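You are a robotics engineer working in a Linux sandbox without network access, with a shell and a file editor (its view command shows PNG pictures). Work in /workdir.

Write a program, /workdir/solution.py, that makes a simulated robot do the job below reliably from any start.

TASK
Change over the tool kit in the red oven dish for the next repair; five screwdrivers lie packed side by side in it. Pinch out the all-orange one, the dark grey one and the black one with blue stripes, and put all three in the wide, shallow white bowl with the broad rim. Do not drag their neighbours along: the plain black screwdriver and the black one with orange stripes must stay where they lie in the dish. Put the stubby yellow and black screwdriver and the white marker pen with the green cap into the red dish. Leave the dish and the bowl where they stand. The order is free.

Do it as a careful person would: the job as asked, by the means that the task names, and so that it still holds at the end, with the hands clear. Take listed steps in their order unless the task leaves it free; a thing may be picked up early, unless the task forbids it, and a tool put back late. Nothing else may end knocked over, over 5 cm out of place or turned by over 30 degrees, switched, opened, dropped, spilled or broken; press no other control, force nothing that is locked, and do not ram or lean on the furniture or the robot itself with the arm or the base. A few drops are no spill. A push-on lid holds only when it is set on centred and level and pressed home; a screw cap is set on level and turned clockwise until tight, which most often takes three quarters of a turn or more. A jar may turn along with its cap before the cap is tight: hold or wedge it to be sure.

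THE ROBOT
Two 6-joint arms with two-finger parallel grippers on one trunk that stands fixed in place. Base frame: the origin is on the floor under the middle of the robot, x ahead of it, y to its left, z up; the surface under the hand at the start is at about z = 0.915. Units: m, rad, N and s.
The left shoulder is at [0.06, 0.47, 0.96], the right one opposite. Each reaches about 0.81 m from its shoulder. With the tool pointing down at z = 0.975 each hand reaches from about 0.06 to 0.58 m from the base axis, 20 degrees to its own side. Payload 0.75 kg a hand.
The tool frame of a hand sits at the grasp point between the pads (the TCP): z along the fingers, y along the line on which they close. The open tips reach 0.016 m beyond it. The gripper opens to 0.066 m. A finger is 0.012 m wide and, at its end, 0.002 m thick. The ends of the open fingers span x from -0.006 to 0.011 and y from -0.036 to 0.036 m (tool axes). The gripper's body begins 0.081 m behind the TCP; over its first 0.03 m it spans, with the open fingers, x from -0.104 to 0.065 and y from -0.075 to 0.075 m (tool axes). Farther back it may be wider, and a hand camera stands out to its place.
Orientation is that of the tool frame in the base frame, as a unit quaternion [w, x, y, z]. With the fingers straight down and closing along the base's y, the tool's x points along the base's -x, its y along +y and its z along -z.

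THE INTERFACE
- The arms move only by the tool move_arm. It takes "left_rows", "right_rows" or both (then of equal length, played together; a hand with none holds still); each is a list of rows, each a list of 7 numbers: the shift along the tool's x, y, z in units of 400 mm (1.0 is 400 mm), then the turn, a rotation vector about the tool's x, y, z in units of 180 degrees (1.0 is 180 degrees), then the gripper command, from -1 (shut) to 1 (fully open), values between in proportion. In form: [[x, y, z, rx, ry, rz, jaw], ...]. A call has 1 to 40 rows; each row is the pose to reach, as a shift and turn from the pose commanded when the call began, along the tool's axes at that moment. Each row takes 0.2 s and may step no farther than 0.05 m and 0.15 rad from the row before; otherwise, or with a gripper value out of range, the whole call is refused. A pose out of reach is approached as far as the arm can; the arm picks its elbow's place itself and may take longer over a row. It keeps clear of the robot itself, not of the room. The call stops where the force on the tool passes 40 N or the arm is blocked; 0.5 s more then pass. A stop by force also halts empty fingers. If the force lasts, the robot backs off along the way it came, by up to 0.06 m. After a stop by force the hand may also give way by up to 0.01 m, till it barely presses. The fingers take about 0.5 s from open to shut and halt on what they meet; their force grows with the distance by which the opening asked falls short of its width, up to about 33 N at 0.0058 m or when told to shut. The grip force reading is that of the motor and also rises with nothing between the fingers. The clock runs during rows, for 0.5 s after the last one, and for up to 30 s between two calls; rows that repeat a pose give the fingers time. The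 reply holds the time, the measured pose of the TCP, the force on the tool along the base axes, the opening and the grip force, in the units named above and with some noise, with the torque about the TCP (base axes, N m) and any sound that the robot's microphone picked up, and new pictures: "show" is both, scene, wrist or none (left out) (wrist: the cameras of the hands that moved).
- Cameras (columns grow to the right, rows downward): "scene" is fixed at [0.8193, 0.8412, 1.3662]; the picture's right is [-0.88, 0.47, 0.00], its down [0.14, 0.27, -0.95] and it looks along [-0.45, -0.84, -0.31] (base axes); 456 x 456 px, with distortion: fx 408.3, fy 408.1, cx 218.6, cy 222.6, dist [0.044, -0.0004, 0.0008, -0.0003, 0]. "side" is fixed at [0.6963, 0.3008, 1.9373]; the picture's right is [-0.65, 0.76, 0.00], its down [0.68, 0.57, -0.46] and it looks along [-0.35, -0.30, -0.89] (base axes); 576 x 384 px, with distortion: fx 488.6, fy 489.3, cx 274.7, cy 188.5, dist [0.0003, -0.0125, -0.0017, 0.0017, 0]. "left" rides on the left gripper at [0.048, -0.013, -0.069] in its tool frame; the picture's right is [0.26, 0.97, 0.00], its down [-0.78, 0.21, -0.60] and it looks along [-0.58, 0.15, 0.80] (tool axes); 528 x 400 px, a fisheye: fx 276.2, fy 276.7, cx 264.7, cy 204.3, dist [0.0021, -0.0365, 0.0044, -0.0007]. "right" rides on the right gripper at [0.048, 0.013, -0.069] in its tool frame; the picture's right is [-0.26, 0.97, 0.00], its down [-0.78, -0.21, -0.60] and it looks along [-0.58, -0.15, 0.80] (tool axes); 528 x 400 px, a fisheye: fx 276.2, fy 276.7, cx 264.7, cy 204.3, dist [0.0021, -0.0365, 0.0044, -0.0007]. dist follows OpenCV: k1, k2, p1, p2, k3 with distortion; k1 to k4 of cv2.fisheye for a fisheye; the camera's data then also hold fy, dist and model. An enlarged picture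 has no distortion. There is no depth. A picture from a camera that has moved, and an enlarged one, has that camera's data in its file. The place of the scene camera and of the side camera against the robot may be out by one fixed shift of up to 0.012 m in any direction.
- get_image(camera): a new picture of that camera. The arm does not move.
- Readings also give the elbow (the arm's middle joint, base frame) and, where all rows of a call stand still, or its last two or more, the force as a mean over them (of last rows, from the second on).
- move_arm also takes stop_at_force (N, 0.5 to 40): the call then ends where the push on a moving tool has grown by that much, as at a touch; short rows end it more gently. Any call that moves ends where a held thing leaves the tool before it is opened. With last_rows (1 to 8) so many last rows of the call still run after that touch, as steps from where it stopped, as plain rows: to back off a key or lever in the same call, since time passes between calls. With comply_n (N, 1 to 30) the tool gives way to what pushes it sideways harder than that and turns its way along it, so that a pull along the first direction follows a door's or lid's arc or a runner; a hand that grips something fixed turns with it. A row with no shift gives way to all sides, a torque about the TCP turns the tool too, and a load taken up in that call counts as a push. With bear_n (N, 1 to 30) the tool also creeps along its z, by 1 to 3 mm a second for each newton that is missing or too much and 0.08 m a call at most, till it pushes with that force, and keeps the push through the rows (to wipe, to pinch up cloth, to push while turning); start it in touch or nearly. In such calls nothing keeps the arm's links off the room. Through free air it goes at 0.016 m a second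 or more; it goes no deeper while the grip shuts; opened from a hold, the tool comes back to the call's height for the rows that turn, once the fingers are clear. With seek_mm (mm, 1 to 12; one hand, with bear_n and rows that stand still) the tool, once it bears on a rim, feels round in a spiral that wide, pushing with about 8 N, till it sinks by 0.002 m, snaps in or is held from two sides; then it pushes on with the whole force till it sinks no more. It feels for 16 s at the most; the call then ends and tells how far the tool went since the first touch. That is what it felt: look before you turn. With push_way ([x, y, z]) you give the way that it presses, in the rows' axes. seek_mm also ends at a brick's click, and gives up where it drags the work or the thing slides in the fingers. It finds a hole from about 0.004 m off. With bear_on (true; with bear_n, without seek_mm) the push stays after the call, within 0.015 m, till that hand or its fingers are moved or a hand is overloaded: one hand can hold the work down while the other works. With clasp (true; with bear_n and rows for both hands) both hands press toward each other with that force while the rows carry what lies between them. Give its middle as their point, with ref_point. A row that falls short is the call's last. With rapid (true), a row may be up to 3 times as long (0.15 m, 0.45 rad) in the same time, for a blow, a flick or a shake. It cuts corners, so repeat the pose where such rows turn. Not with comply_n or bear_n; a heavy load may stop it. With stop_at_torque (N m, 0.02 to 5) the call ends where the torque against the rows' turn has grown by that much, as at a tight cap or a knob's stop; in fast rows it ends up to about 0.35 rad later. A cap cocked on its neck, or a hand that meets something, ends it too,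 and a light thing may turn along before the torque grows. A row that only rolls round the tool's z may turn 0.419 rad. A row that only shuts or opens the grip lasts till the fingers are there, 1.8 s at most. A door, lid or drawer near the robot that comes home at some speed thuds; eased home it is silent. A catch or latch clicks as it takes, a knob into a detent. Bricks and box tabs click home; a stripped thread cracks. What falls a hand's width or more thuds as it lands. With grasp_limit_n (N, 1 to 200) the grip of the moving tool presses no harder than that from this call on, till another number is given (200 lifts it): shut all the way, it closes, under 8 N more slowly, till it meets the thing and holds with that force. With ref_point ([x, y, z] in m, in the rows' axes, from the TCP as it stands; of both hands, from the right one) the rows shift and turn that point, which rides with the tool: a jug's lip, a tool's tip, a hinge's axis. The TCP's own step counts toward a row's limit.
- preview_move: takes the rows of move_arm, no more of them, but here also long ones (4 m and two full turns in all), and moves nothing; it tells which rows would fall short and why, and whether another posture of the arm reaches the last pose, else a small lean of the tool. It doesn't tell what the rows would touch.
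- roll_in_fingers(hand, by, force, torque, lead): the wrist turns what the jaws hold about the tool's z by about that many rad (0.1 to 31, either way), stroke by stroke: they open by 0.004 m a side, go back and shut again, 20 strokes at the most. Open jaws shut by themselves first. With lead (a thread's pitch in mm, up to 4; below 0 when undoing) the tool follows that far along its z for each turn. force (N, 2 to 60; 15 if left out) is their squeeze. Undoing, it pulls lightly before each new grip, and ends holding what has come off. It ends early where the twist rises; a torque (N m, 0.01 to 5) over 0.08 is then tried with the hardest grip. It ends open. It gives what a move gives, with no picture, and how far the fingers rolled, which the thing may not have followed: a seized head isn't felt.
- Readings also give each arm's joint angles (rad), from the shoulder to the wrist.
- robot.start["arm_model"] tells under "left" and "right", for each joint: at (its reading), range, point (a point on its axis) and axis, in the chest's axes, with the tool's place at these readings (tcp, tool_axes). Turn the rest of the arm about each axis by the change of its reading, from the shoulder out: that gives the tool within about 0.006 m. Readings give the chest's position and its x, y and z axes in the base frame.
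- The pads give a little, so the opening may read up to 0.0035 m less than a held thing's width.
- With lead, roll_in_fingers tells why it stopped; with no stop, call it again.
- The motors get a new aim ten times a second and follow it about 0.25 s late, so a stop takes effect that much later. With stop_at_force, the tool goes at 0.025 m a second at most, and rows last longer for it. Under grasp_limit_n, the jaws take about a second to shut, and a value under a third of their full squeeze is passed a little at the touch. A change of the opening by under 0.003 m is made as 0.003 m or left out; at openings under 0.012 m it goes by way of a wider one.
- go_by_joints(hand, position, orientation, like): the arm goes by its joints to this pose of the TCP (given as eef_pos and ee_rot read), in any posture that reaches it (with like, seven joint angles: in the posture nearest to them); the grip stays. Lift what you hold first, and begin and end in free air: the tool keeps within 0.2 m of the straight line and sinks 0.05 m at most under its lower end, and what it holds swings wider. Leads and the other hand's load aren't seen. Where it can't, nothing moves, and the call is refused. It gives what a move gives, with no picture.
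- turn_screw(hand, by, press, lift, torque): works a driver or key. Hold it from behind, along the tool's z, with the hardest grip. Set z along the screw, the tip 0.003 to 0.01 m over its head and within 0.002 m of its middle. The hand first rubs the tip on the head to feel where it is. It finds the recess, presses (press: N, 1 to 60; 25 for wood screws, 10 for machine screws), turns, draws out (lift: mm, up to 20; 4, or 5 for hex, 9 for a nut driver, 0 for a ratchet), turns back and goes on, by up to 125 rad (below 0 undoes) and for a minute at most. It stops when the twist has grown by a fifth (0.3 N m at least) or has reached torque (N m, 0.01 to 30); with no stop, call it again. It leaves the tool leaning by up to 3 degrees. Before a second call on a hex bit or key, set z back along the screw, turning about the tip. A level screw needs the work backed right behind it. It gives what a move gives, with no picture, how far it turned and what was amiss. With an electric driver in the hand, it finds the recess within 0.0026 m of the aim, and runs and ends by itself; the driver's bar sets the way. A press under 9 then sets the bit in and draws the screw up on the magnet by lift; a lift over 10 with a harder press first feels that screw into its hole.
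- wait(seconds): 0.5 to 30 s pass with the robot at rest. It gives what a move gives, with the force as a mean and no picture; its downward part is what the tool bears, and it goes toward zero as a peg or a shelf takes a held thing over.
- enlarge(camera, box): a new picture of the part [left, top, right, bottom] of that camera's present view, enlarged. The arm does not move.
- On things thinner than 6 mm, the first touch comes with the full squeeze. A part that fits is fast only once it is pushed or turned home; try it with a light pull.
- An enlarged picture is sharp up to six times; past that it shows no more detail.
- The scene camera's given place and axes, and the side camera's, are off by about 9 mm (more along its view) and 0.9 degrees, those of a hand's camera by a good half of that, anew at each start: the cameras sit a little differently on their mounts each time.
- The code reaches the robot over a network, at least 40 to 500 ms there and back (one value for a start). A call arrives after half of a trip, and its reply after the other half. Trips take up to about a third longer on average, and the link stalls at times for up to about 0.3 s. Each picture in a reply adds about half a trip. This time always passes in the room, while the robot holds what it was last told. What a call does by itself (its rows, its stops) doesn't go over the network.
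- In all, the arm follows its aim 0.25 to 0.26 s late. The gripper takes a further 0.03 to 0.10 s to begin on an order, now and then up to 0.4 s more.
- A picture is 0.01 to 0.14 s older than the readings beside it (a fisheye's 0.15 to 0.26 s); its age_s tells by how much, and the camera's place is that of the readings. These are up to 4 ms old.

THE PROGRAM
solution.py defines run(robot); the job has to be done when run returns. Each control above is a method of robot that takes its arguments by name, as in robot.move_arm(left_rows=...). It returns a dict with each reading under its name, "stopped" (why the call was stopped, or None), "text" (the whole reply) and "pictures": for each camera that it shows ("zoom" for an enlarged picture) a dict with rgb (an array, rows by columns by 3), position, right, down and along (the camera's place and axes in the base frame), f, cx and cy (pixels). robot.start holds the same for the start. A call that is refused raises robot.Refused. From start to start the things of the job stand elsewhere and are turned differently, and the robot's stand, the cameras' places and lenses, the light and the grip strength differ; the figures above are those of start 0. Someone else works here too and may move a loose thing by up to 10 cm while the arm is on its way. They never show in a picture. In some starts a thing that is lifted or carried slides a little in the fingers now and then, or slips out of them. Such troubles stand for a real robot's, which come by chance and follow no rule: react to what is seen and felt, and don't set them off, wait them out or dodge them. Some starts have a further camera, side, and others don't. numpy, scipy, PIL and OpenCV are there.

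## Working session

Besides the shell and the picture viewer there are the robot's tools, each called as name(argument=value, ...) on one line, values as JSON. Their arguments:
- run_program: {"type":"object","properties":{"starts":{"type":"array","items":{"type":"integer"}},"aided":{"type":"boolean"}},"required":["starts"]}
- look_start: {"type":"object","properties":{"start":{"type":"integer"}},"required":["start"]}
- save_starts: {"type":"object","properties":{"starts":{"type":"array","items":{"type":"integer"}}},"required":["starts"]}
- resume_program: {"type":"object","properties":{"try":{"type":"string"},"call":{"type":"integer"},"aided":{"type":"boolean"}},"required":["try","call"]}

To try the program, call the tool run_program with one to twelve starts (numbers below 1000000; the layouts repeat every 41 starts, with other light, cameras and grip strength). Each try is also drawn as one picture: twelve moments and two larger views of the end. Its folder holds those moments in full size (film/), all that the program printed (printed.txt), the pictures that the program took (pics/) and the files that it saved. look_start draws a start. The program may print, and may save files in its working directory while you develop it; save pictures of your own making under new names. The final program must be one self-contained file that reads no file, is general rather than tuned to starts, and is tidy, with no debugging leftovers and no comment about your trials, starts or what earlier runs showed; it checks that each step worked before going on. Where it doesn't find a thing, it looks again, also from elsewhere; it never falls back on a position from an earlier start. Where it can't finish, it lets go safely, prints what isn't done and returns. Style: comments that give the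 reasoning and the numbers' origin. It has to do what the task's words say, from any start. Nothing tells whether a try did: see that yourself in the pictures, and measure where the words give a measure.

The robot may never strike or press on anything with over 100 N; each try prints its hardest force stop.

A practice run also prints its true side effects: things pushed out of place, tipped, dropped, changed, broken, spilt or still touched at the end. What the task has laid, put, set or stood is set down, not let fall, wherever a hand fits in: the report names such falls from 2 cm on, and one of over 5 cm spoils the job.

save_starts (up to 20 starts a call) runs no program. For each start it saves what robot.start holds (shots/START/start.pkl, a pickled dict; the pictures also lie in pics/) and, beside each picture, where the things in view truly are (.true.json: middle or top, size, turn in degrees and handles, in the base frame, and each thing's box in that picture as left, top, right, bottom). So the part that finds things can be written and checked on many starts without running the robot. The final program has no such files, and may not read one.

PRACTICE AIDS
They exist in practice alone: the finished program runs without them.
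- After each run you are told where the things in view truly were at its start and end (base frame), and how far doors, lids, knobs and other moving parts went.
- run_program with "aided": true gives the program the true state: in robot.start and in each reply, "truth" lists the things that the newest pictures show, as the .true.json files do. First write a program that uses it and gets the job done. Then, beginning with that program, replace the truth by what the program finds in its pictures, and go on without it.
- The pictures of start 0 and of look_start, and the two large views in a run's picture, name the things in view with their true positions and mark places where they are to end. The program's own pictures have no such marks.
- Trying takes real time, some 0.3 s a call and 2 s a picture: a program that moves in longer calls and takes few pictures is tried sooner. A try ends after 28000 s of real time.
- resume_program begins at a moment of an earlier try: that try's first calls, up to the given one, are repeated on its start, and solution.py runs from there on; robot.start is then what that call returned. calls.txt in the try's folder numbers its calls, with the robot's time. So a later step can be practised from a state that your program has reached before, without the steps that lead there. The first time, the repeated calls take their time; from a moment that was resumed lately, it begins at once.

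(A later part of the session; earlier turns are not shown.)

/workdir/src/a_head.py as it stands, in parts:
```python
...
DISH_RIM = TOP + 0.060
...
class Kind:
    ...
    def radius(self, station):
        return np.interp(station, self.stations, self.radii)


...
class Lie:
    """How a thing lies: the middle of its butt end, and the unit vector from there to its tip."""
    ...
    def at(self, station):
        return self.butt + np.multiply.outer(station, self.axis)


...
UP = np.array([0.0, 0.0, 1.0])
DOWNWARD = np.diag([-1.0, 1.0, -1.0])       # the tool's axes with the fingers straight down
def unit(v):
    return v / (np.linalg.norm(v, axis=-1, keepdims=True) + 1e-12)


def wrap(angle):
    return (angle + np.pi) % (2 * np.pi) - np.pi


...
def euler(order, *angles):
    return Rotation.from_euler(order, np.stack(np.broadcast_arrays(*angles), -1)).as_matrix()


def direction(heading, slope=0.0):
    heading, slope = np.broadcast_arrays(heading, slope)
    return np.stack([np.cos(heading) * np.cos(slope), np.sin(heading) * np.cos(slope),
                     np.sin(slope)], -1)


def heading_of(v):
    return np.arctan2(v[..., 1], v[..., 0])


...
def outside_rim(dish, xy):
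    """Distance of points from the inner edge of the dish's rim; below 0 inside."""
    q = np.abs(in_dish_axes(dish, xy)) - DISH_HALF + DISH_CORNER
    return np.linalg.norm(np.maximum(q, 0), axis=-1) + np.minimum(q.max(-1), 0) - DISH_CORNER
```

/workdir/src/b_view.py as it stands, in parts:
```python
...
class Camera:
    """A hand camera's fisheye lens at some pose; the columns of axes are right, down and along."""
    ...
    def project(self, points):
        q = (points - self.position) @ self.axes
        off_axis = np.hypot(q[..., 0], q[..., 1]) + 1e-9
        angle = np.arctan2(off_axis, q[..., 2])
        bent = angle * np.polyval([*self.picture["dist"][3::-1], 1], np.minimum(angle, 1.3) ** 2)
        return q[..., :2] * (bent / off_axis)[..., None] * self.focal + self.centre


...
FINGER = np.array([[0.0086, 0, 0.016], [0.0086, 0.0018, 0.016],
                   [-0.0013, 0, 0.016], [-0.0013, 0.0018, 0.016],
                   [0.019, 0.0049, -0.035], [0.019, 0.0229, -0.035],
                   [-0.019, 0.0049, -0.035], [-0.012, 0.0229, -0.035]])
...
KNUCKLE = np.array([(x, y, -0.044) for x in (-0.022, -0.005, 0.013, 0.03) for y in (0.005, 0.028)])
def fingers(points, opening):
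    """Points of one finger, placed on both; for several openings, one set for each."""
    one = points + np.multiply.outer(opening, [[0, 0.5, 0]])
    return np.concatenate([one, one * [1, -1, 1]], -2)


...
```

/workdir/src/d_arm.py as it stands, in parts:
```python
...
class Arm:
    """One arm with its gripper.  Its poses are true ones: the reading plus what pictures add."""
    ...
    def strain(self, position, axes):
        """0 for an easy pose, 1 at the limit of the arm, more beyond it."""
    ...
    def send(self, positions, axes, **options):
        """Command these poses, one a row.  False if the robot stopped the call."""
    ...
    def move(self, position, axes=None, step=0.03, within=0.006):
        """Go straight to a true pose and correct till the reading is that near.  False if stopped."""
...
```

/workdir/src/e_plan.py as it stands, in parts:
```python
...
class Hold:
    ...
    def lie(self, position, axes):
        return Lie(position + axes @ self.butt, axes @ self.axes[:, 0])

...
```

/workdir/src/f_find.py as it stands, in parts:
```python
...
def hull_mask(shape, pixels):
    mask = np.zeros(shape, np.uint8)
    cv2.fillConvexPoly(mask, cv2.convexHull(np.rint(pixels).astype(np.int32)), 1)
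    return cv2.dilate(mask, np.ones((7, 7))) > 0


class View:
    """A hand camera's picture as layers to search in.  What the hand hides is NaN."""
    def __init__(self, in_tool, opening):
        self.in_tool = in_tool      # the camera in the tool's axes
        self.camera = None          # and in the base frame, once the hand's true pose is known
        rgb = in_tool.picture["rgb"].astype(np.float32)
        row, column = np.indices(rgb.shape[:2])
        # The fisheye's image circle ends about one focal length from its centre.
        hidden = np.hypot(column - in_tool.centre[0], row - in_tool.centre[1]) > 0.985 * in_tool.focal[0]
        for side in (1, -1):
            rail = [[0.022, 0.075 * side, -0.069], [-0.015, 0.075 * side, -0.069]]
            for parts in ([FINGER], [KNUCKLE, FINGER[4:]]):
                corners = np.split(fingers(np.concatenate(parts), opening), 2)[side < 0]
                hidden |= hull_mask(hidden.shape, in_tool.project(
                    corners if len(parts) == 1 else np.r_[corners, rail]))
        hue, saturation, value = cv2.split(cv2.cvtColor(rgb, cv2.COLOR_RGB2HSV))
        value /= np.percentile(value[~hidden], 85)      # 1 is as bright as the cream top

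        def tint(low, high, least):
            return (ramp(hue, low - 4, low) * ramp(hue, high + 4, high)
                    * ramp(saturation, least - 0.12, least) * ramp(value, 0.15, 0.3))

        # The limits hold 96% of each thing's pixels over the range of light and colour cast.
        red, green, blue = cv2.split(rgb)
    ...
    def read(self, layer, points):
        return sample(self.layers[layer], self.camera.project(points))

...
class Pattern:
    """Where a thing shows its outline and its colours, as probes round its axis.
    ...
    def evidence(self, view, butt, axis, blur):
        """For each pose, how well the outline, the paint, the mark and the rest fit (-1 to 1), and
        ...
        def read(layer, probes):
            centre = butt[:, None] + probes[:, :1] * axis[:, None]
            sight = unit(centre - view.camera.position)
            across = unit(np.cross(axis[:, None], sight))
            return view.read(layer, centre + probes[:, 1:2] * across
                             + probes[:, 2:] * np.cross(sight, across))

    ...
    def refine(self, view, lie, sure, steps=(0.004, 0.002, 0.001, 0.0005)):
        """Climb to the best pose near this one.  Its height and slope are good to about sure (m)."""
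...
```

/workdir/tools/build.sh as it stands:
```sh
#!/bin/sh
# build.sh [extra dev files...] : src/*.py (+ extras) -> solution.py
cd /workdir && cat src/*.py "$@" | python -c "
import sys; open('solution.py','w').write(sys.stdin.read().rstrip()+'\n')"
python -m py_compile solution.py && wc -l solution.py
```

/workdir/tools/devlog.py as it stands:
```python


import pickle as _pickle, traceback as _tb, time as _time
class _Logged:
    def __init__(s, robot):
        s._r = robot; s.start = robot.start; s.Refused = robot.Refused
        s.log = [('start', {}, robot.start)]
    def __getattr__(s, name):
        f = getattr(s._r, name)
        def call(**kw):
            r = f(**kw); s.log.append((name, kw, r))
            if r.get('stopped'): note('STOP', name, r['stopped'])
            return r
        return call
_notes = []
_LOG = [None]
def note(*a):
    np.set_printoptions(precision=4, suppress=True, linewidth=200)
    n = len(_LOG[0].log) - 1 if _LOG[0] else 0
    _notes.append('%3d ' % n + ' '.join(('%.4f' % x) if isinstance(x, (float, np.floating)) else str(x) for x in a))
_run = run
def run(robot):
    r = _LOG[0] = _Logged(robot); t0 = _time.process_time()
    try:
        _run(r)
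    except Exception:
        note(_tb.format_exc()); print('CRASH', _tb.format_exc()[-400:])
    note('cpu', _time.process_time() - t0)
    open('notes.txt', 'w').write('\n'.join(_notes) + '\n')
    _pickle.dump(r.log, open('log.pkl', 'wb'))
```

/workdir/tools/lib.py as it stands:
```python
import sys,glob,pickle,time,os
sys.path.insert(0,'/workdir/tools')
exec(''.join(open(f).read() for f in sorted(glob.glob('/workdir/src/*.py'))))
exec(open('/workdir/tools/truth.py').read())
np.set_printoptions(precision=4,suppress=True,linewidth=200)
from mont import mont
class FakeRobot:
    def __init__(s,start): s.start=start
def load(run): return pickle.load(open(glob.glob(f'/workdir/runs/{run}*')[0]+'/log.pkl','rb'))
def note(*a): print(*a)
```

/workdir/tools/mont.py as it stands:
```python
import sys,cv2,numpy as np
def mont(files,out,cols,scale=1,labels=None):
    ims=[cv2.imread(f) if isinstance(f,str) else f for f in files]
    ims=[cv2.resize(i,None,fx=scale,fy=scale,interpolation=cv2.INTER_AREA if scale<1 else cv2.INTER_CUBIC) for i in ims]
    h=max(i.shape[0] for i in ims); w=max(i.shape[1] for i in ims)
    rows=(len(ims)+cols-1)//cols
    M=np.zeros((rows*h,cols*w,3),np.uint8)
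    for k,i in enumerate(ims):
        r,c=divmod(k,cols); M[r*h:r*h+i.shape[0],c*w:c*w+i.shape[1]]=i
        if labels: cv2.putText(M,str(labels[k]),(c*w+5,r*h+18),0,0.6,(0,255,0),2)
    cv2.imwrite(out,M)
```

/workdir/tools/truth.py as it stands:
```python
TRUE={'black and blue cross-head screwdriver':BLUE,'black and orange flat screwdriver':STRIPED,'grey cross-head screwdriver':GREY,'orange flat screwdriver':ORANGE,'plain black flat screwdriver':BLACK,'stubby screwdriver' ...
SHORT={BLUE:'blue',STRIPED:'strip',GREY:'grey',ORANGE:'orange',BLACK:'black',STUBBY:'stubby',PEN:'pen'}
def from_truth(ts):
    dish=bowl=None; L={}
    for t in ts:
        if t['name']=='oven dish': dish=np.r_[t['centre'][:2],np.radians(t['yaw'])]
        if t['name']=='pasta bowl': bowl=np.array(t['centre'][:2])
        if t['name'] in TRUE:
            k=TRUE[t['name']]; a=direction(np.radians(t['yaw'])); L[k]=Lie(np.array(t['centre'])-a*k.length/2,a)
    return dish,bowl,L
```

View /workdir/view/a.png

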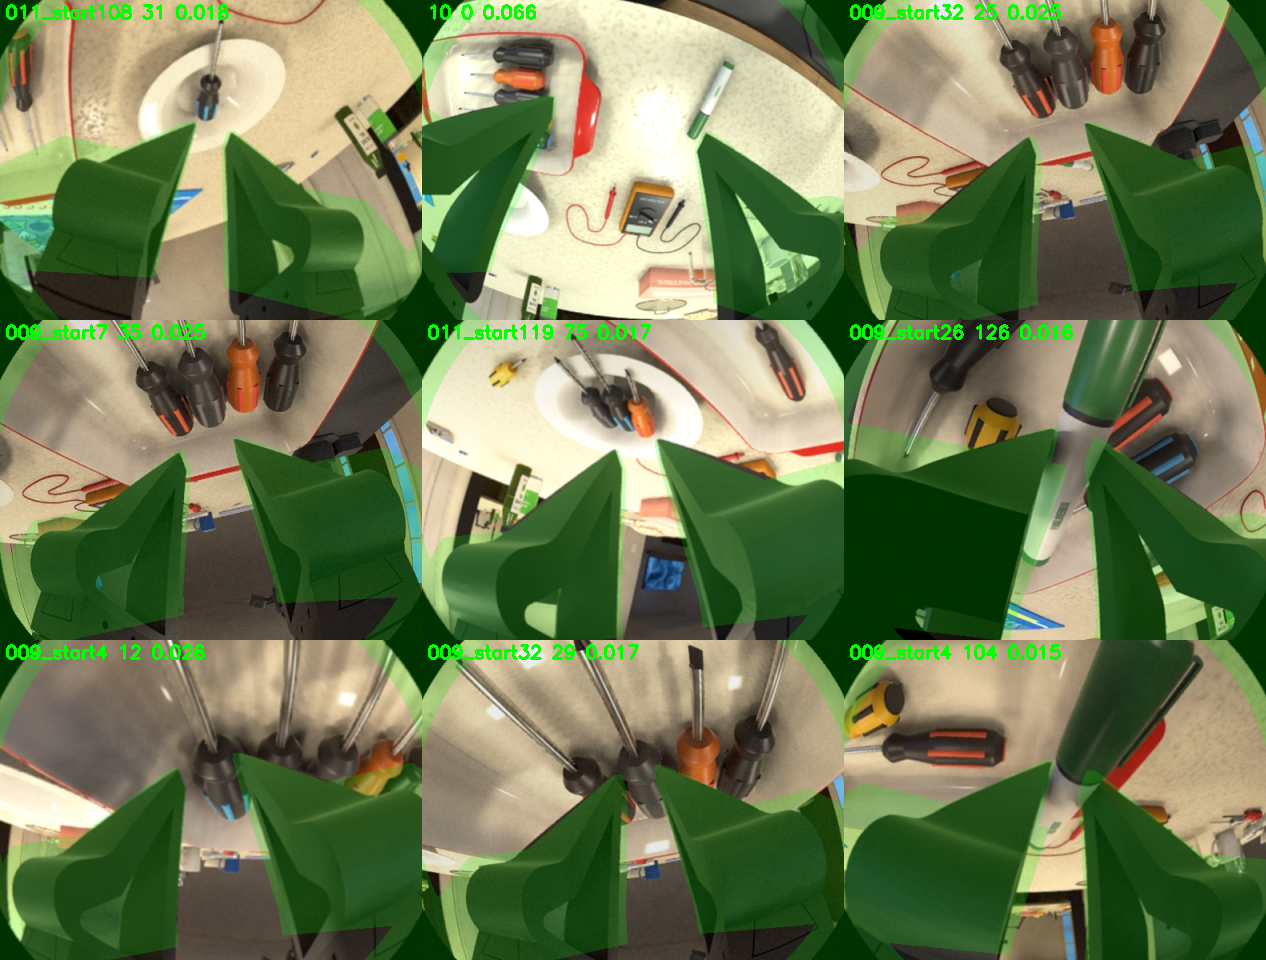

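```bash
cd /workdir && python - <<'E'
s=open('src/f_find.py').read()
a=s.index("        # The fisheye's image circle"); b=s.index("        hue, saturation, value")
s=s[:a]+'''        # The image circle ends one focal length from the centre; the rail fills the lowest sixth.
        hidden = np.hypot(column - in_tool.centre[0], row - in_tool.centre[1]) > 1.02 * in_tool.focal[0]
        hidden |= row > len(rgb) * 5 / 6
        for part in (FINGER, np.r_[FINGER[4:], KNUCKLE, [[0.022, 0.04, -0.06]]]):
            for corners in np.split(fingers(part, opening), 2):
                hidden |= hull_mask(hidden.shape, in_tool.project(corners))
'''+s[b:]
open('src/f_find.py','w').write(s)
E
cat > tools/ev1.py <<'E'
exec(open('/workdir/tools/lib.py').read())
D=pickle.load(open('/tmp/data.pkl','rb'))
K={v:k for k,v in SHORT.items()}; PT={k:Pattern(k) for k in SHORT}
rng=np.random.default_rng(0); R={n:[] for n in K}; t0=time.time(); cnt=0
for j,d in enumerate(D):
    if sum(d['hits'])<70 or d['grip']>10 or j%int(sys.argv[1]): continue
    v=View(Camera(d['pic'],*d['tool']),d['opening']); v.camera=Camera(d['pic'],*d['cam'])
    for n,t in d['truth'].items():
        k=K[n]
        if t['foot_top_z'][1]>0.957: continue
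        a=direction(np.radians(t['yaw'])); lie=Lie(np.array(t['centre'])-a*k.length/2,a)
        g=lie.at(k.grips[0][0]); ray=v.camera.position-lie.at(.04); dist=np.linalg.norm(ray)
        if dist>.45 or ray[2]/dist<.5: continue
        x=lie.at(.04); y=x+ray*(DISH_RIM-x[2])/ray[2]
        if (outside_rim(d['dish'],x)<0)!=(outside_rim(d['dish'],y)<-.01): continue
        fit,seen=PT[k].evidence(v,lie.butt[None],lie.axis[None],.002)
        if seen[:2].min()<.6: continue
        st=Lie(lie.butt+rng.normal(size=3)*[.003,.003,0],direction(heading_of(a)+rng.normal()*.04))
        e=PT[k].refine(v,st,.003); cnt+=1
        fit,seen=PT[k].evidence(v,e.butt[None],e.axis[None],.002)
        dd=e.at(k.grips[0][0])-g
        R[n].append([dd@a*1e3,dd@np.cross(UP,a)*1e3,dd[2]*1e3,np.degrees(wrap(heading_of(e.axis)-heading_of(a))),np.degrees(np.arcsin(e.axis[2])),*fit[:,0],dist,j])
print(cnt,time.time()-t0)
for n,r in R.items():
    r=np.array(r); print(n,len(r),'err med',np.median(r[:,:5],0).round(1),'sd',r[:,:5].std(0).round(1),'max',np.abs(r[:,:5]).max(0).round(0))
    print('    fit p2',np.percentile(r[:,5:9],2,axis=0).round(2),'p15',np.percentile(r[:,5:9],15,axis=0).round(2),'med',np.median(r[:,5:9],0).round(2))
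pickle.dump(R,open('/tmp/R.pkl','wb'))
E
python tools/ev1.py 1
```

```text
726 46.044068574905396
blue 58 err med [ 0.   1.5 -0.3 -0.5  0. ] sd [2.5 3.3 0.8 2.3 0.4] max [12. 15.  2.  8.  1.]
    fit p2 [ 0.08  0.86  0.97 -0.03] p15 [0.22 0.91 1.   0.28] med [0.5  0.98 1.   0.59]
strip 120 err med [ 0.1  0.7 -0.4 -0.1  0. ] sd [1.6 3.  1.  2.2 0.5] max [ 7. 30.  4. 18.  2.]
    fit p2 [0.18 0.87 1.   0.  ] p15 [0.47 0.92 1.   0.36] med [0.67 0.98 1.   0.88]
grey 88 err med [0.7 0.9 0.2 0.4 0. ] sd [1.6 3.  0.8 2.1 0.4] max [ 9. 26.  3. 16.  1.]
    fit p2 [0.03 0.78 0.93 0.12] p15 [0.15 0.87 1.   0.54] med [0.31 0.95 1.   0.85]
orange 154 err med [0.1 0.6 0.1 1.  0. ] sd [1.5 2.2 0.9 2.4 0.4] max [ 9. 24.  3. 25.  1.]
    fit p2 [0.28 0.88 1.   0.  ] p15 [0.39 0.94 1.   0.68] med [0.56 0.99 1.   0.9 ]
black 188 err med [0.1 0.4 0.  0.2 0. ] sd [2.2 4.9 0.9 3.3 0.5] max [12. 26.  3. 16.  2.]
    fit p2 [0.22 0.86 0.24 0.  ] p15 [0.33 0.98 0.82 0.  ] med [0.44 1.   1.   0.6 ]
stubby 52 err med [-0.7 -0.   0.7 -0.   0. ] sd [1.6 1.4 0.8 1.7 0.4] max [5. 3. 2. 6. 1.]
    fit p2 [ 0.58  0.68 -1.    0.  ] p15 [ 0.78  0.95 -0.99  0.48] med [0.9  0.99 0.59 0.91]
pen 66 err med [-0.7  0.8  0.   0.2  0. ] sd [5.1 2.7 1.2 2.8 0.6] max [10.  7.  3. 11.  1.]
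    fit p2 [ 0.3   0.76 -1.    0.29] p15 [ 0.49  0.98 -1.    1.  ] med [0.62 1.   1.   1.  ]
```

```bash
cd /workdir && cat >> tools/lib.py <<'E'
def draw(im,cam,kind,lie,col,z=1,off=(0,0)):
    s=np.unique(np.r_[kind.stations]); P=lie.at(s); n=unit(np.cross(lie.axis,P-cam.position))*kind.radius(s)[:,None]
    px=(cam.project(np.r_[P+n,(P-n)[::-1]])-off+.5)*z-.5
    cv2.polylines(im,[np.rint(px*8).astype(np.int32)],True,col,1,cv2.LINE_AA,3)
def crop(pic,cam,kind,lies,size=300):
    c=cam.project(lies[0].at(np.array([-.02,kind.length/2,kind.length+.01]))); h=int(min(max(np.abs(c-c[1]).max(),40),200)); o=(c[1]-h).astype(int)
    im=cv2.warpAffine(pic['rgb'][...,::-1],np.array([[1,0,-o[0]],[0,1,-o[1]]],float),(2*h,2*h)); z=size/(2*h); im=cv2.resize(im,(size,size),interpolation=cv2.INTER_CUBIC)
    for l,col in zip(lies,((0,255,0),(255,0,255))): draw(im,cam,kind,l,col,z,o)
    return im
E
cat > /tmp/a.py <<'E'
exec(open('/workdir/tools/lib.py').read())
D=pickle.load(open('/tmp/data.pkl','rb')); R=pickle.load(open('/tmp/R.pkl','rb'))
K={v:k for k,v in SHORT.items()}; ims=[];lab=[]
for n,r in R.items():
    r=np.array(r); k=K[n]
    for i in np.argsort(-np.hypot(r[:,0],r[:,1]))[[0,2,5]]:
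        d=D[int(r[i,-1])]; t=d['truth'][n]; a=direction(np.radians(t['yaw'])); lie=Lie(np.array(t['centre'])-a*k.length/2,a)
        g=lie.at(k.grips[0][0])+(r[i,0]*a+r[i,1]*np.cross(UP,a)+r[i,2]*UP)/1e3; ax=direction(heading_of(a)+np.radians(r[i,3]),np.radians(r[i,4]))
        ims.append(crop(d['pic'],Camera(d['pic'],*d['cam']),k,[lie,Lie(g-ax*k.grips[0][0],ax)],250)); lab.append('%s %s %d'%(n,d['run'][-8:],d['i']))
mont(ims,'view/a.png',6,1,lab)
E
python /tmp/a.py
```

```text
(no output)
```

View /workdir/view/a.png

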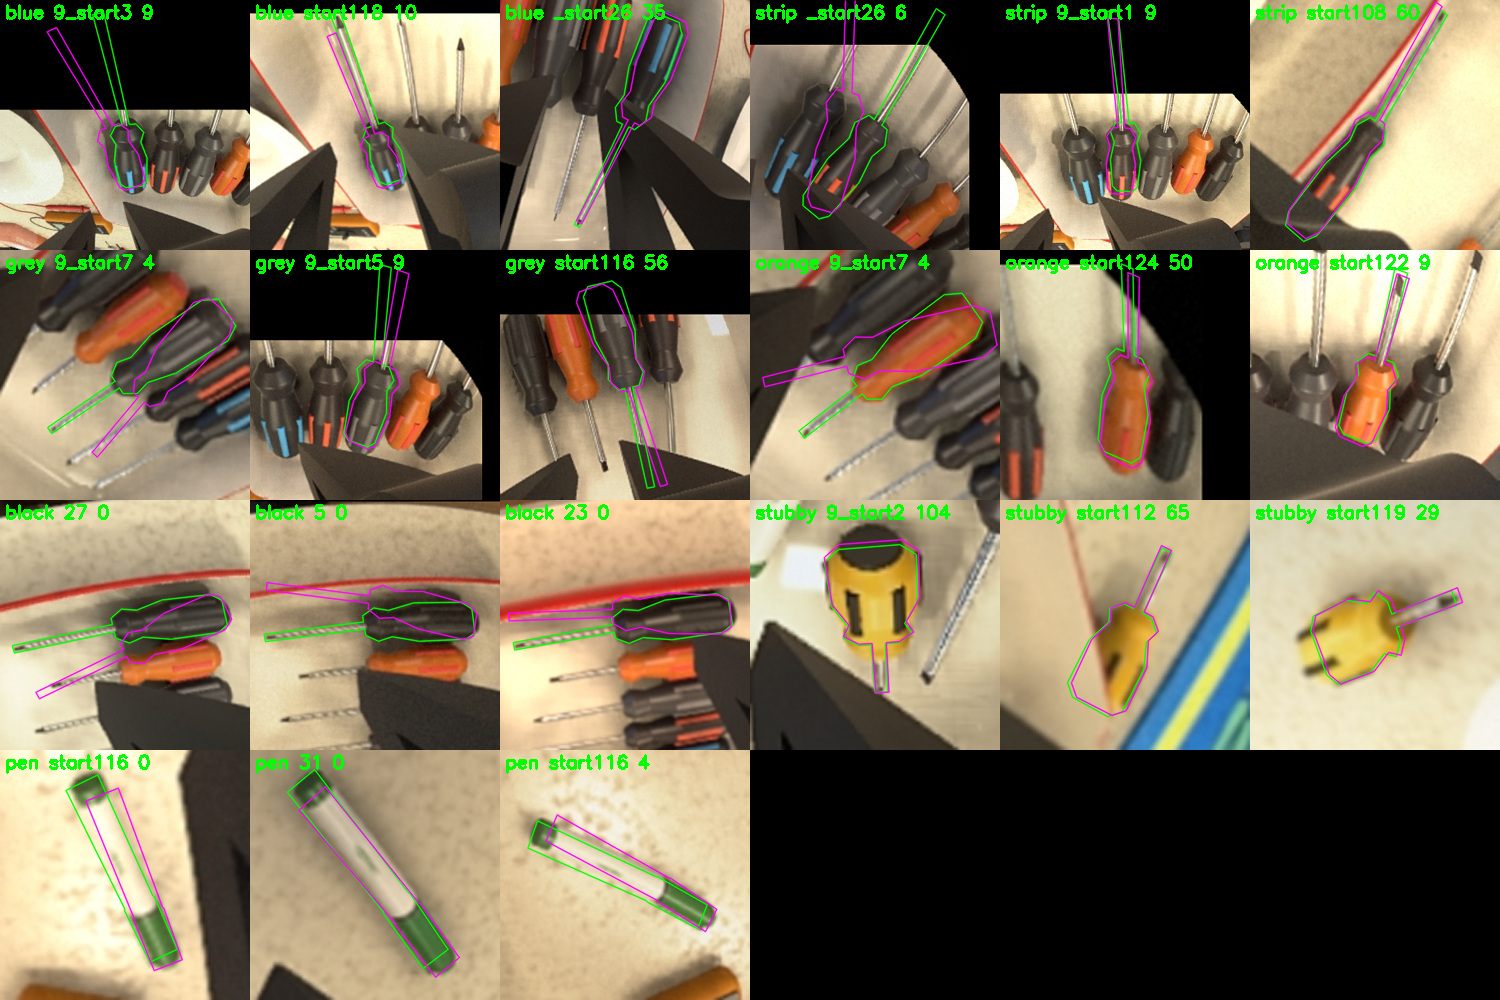

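```bash
cd /workdir && cat > /tmp/a.py <<'E'
exec(open('/workdir/tools/lib.py').read())
D=pickle.load(open('/tmp/data.pkl','rb'))
K={v:k for k,v in SHORT.items()}
rows={k:[] for k in K}
for d in D:
    if sum(d['hits'])<90 or d['grip']>10: continue
    cam=Camera(d['pic'],*d['cam']); v=None
    for n,t in d['truth'].items():
        k=K[n]
        if t['foot_top_z'][1]>0.957: continue
        a=direction(np.radians(t['yaw'])); lie=Lie(np.array(t['centre'])-a*k.length/2,a)
        ray=cam.position-lie.at(.05); dist=np.linalg.norm(ray)
        if abs(ray@a)/dist>.4 or ray[2]/dist<.7 or dist>.36: continue
        if v is None: v=View(Camera(d['pic'],*d['tool']),d['opening']); v.camera=cam
        s=np.arange(-.01,.21,.0005); P=lie.at(s); nrm=unit(np.cross(a,P-cam.position))
        pts=P[None]+np.arange(-.022,.0221,.0005)[:,None,None]*nrm[None]
        im=np.exp(v.read('log',pts))-15
        if np.isnan(im[:,:250]).mean()>.05: continue
        rows[n].append((dist,im))
out=[]
for n,v in rows.items():
    v.sort(key=lambda x:x[0]); k=K[n]; print(n,len(v),[round(x[0],2) for x in v[:3]])
    ims=[np.nanmedian([x[1] for x in v],0)]+[x[1] for x in v[:2]]
    o=[]
    for im in ims:
        im=np.nan_to_num(im).astype(np.uint8).copy()
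        s=np.array(k.stations); r=np.array(k.radii)
        for sg in(1,-1):
            for x,y in zip(s,r): cv2.circle(im,(int(round((x+.01)*2000)),int(round((sg*y+.022)*2000))),1,(0,255,255),-1)
        o.append(im)
    out.append(np.concatenate(o,1))
im=np.concatenate(out,0); cv2.imwrite('view/a.png',cv2.resize(im[...,::-1],None,fx=1.25,fy=1.25))
E
python /tmp/a.py 2>/dev/null
```

```text
blue 0 []
```

View /workdir/view/a.png

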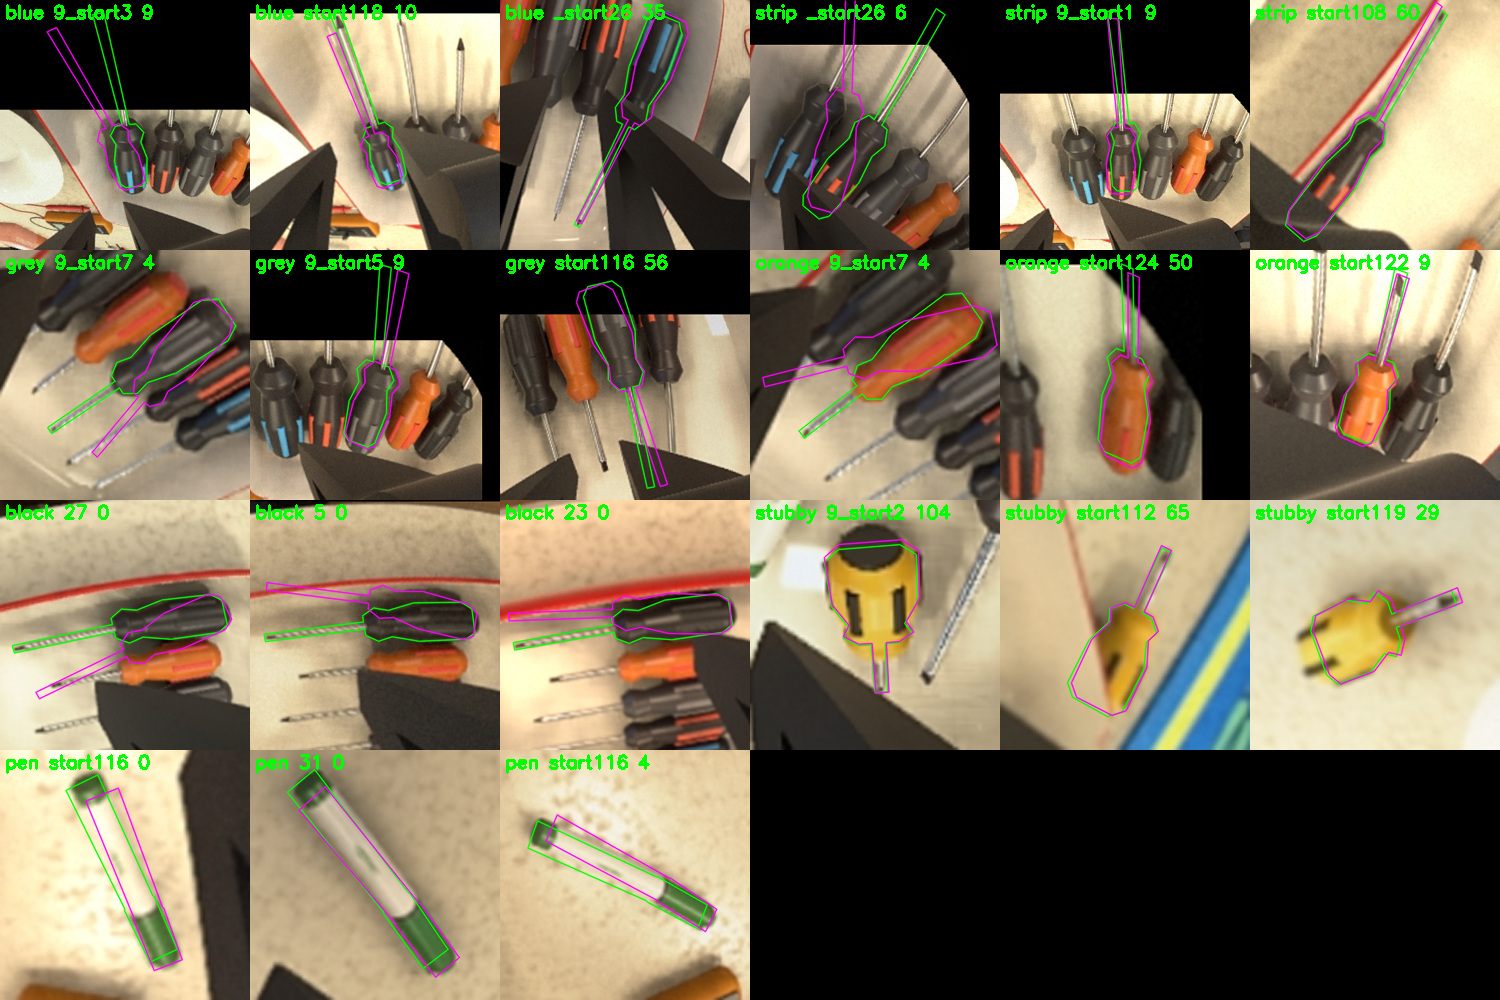

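```bash
cd /workdir && cat >> src/d_arm.py <<'E'

    def viewpoint(self, place, distance):
        """The pose that points at a place from that far, as upright as the arm's reach allows.

        The camera's free view, above the fingertips, lies along the fingers.
        """
        lean = np.radians(np.arange(0, 56, 5))
        axes = euler("ZY", heading_of(place - self.shoulder), -lean) @ DOWNWARD
        position = place - distance * axes[:, :, 2]
        best = (4 * self.strain(position, axes) ** 2 + lean).argmin()
        return position[best], axes[best]
E
cat > tools/t3.py <<'E'


def run(robot):
    arms={h:Arm(robot,h) for h in('left','right')}
    dish,bowl,L=from_truth(robot.start['truth'])
    def view(a,xy,d):
        p,r=a.viewpoint(np.r_[xy,.93],d); ok=a.move(p,r,step=.045,within=.04)
        a.send(a.aim[0][None],a.aim[1][None],show='wrist'); note(a.side,xy,ok,p,r[2,2],a.strain(p[None],r[None]),a.read[0]-p)
    a=arms['right']
    view(a,[.40,-.05],.27); view(a,dish[:2],.2); view(a,[.64,-.05],.27); view(a,bowl,.2); view(a,[.64,-.3],.27); view(a,[.38,-.3],.27)
    a.move(np.array([.28,-.45,1.16]),DOWNWARD,step=.045,within=.04)
    a=arms['left']
    view(a,[.38,.3],.27); view(a,[.64,.3],.27); view(a,[.40,.05],.27)
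E
tools/build.sh tools/truth.py tools/t3.py tools/devlog.py
```

```text
920 solution.py
```

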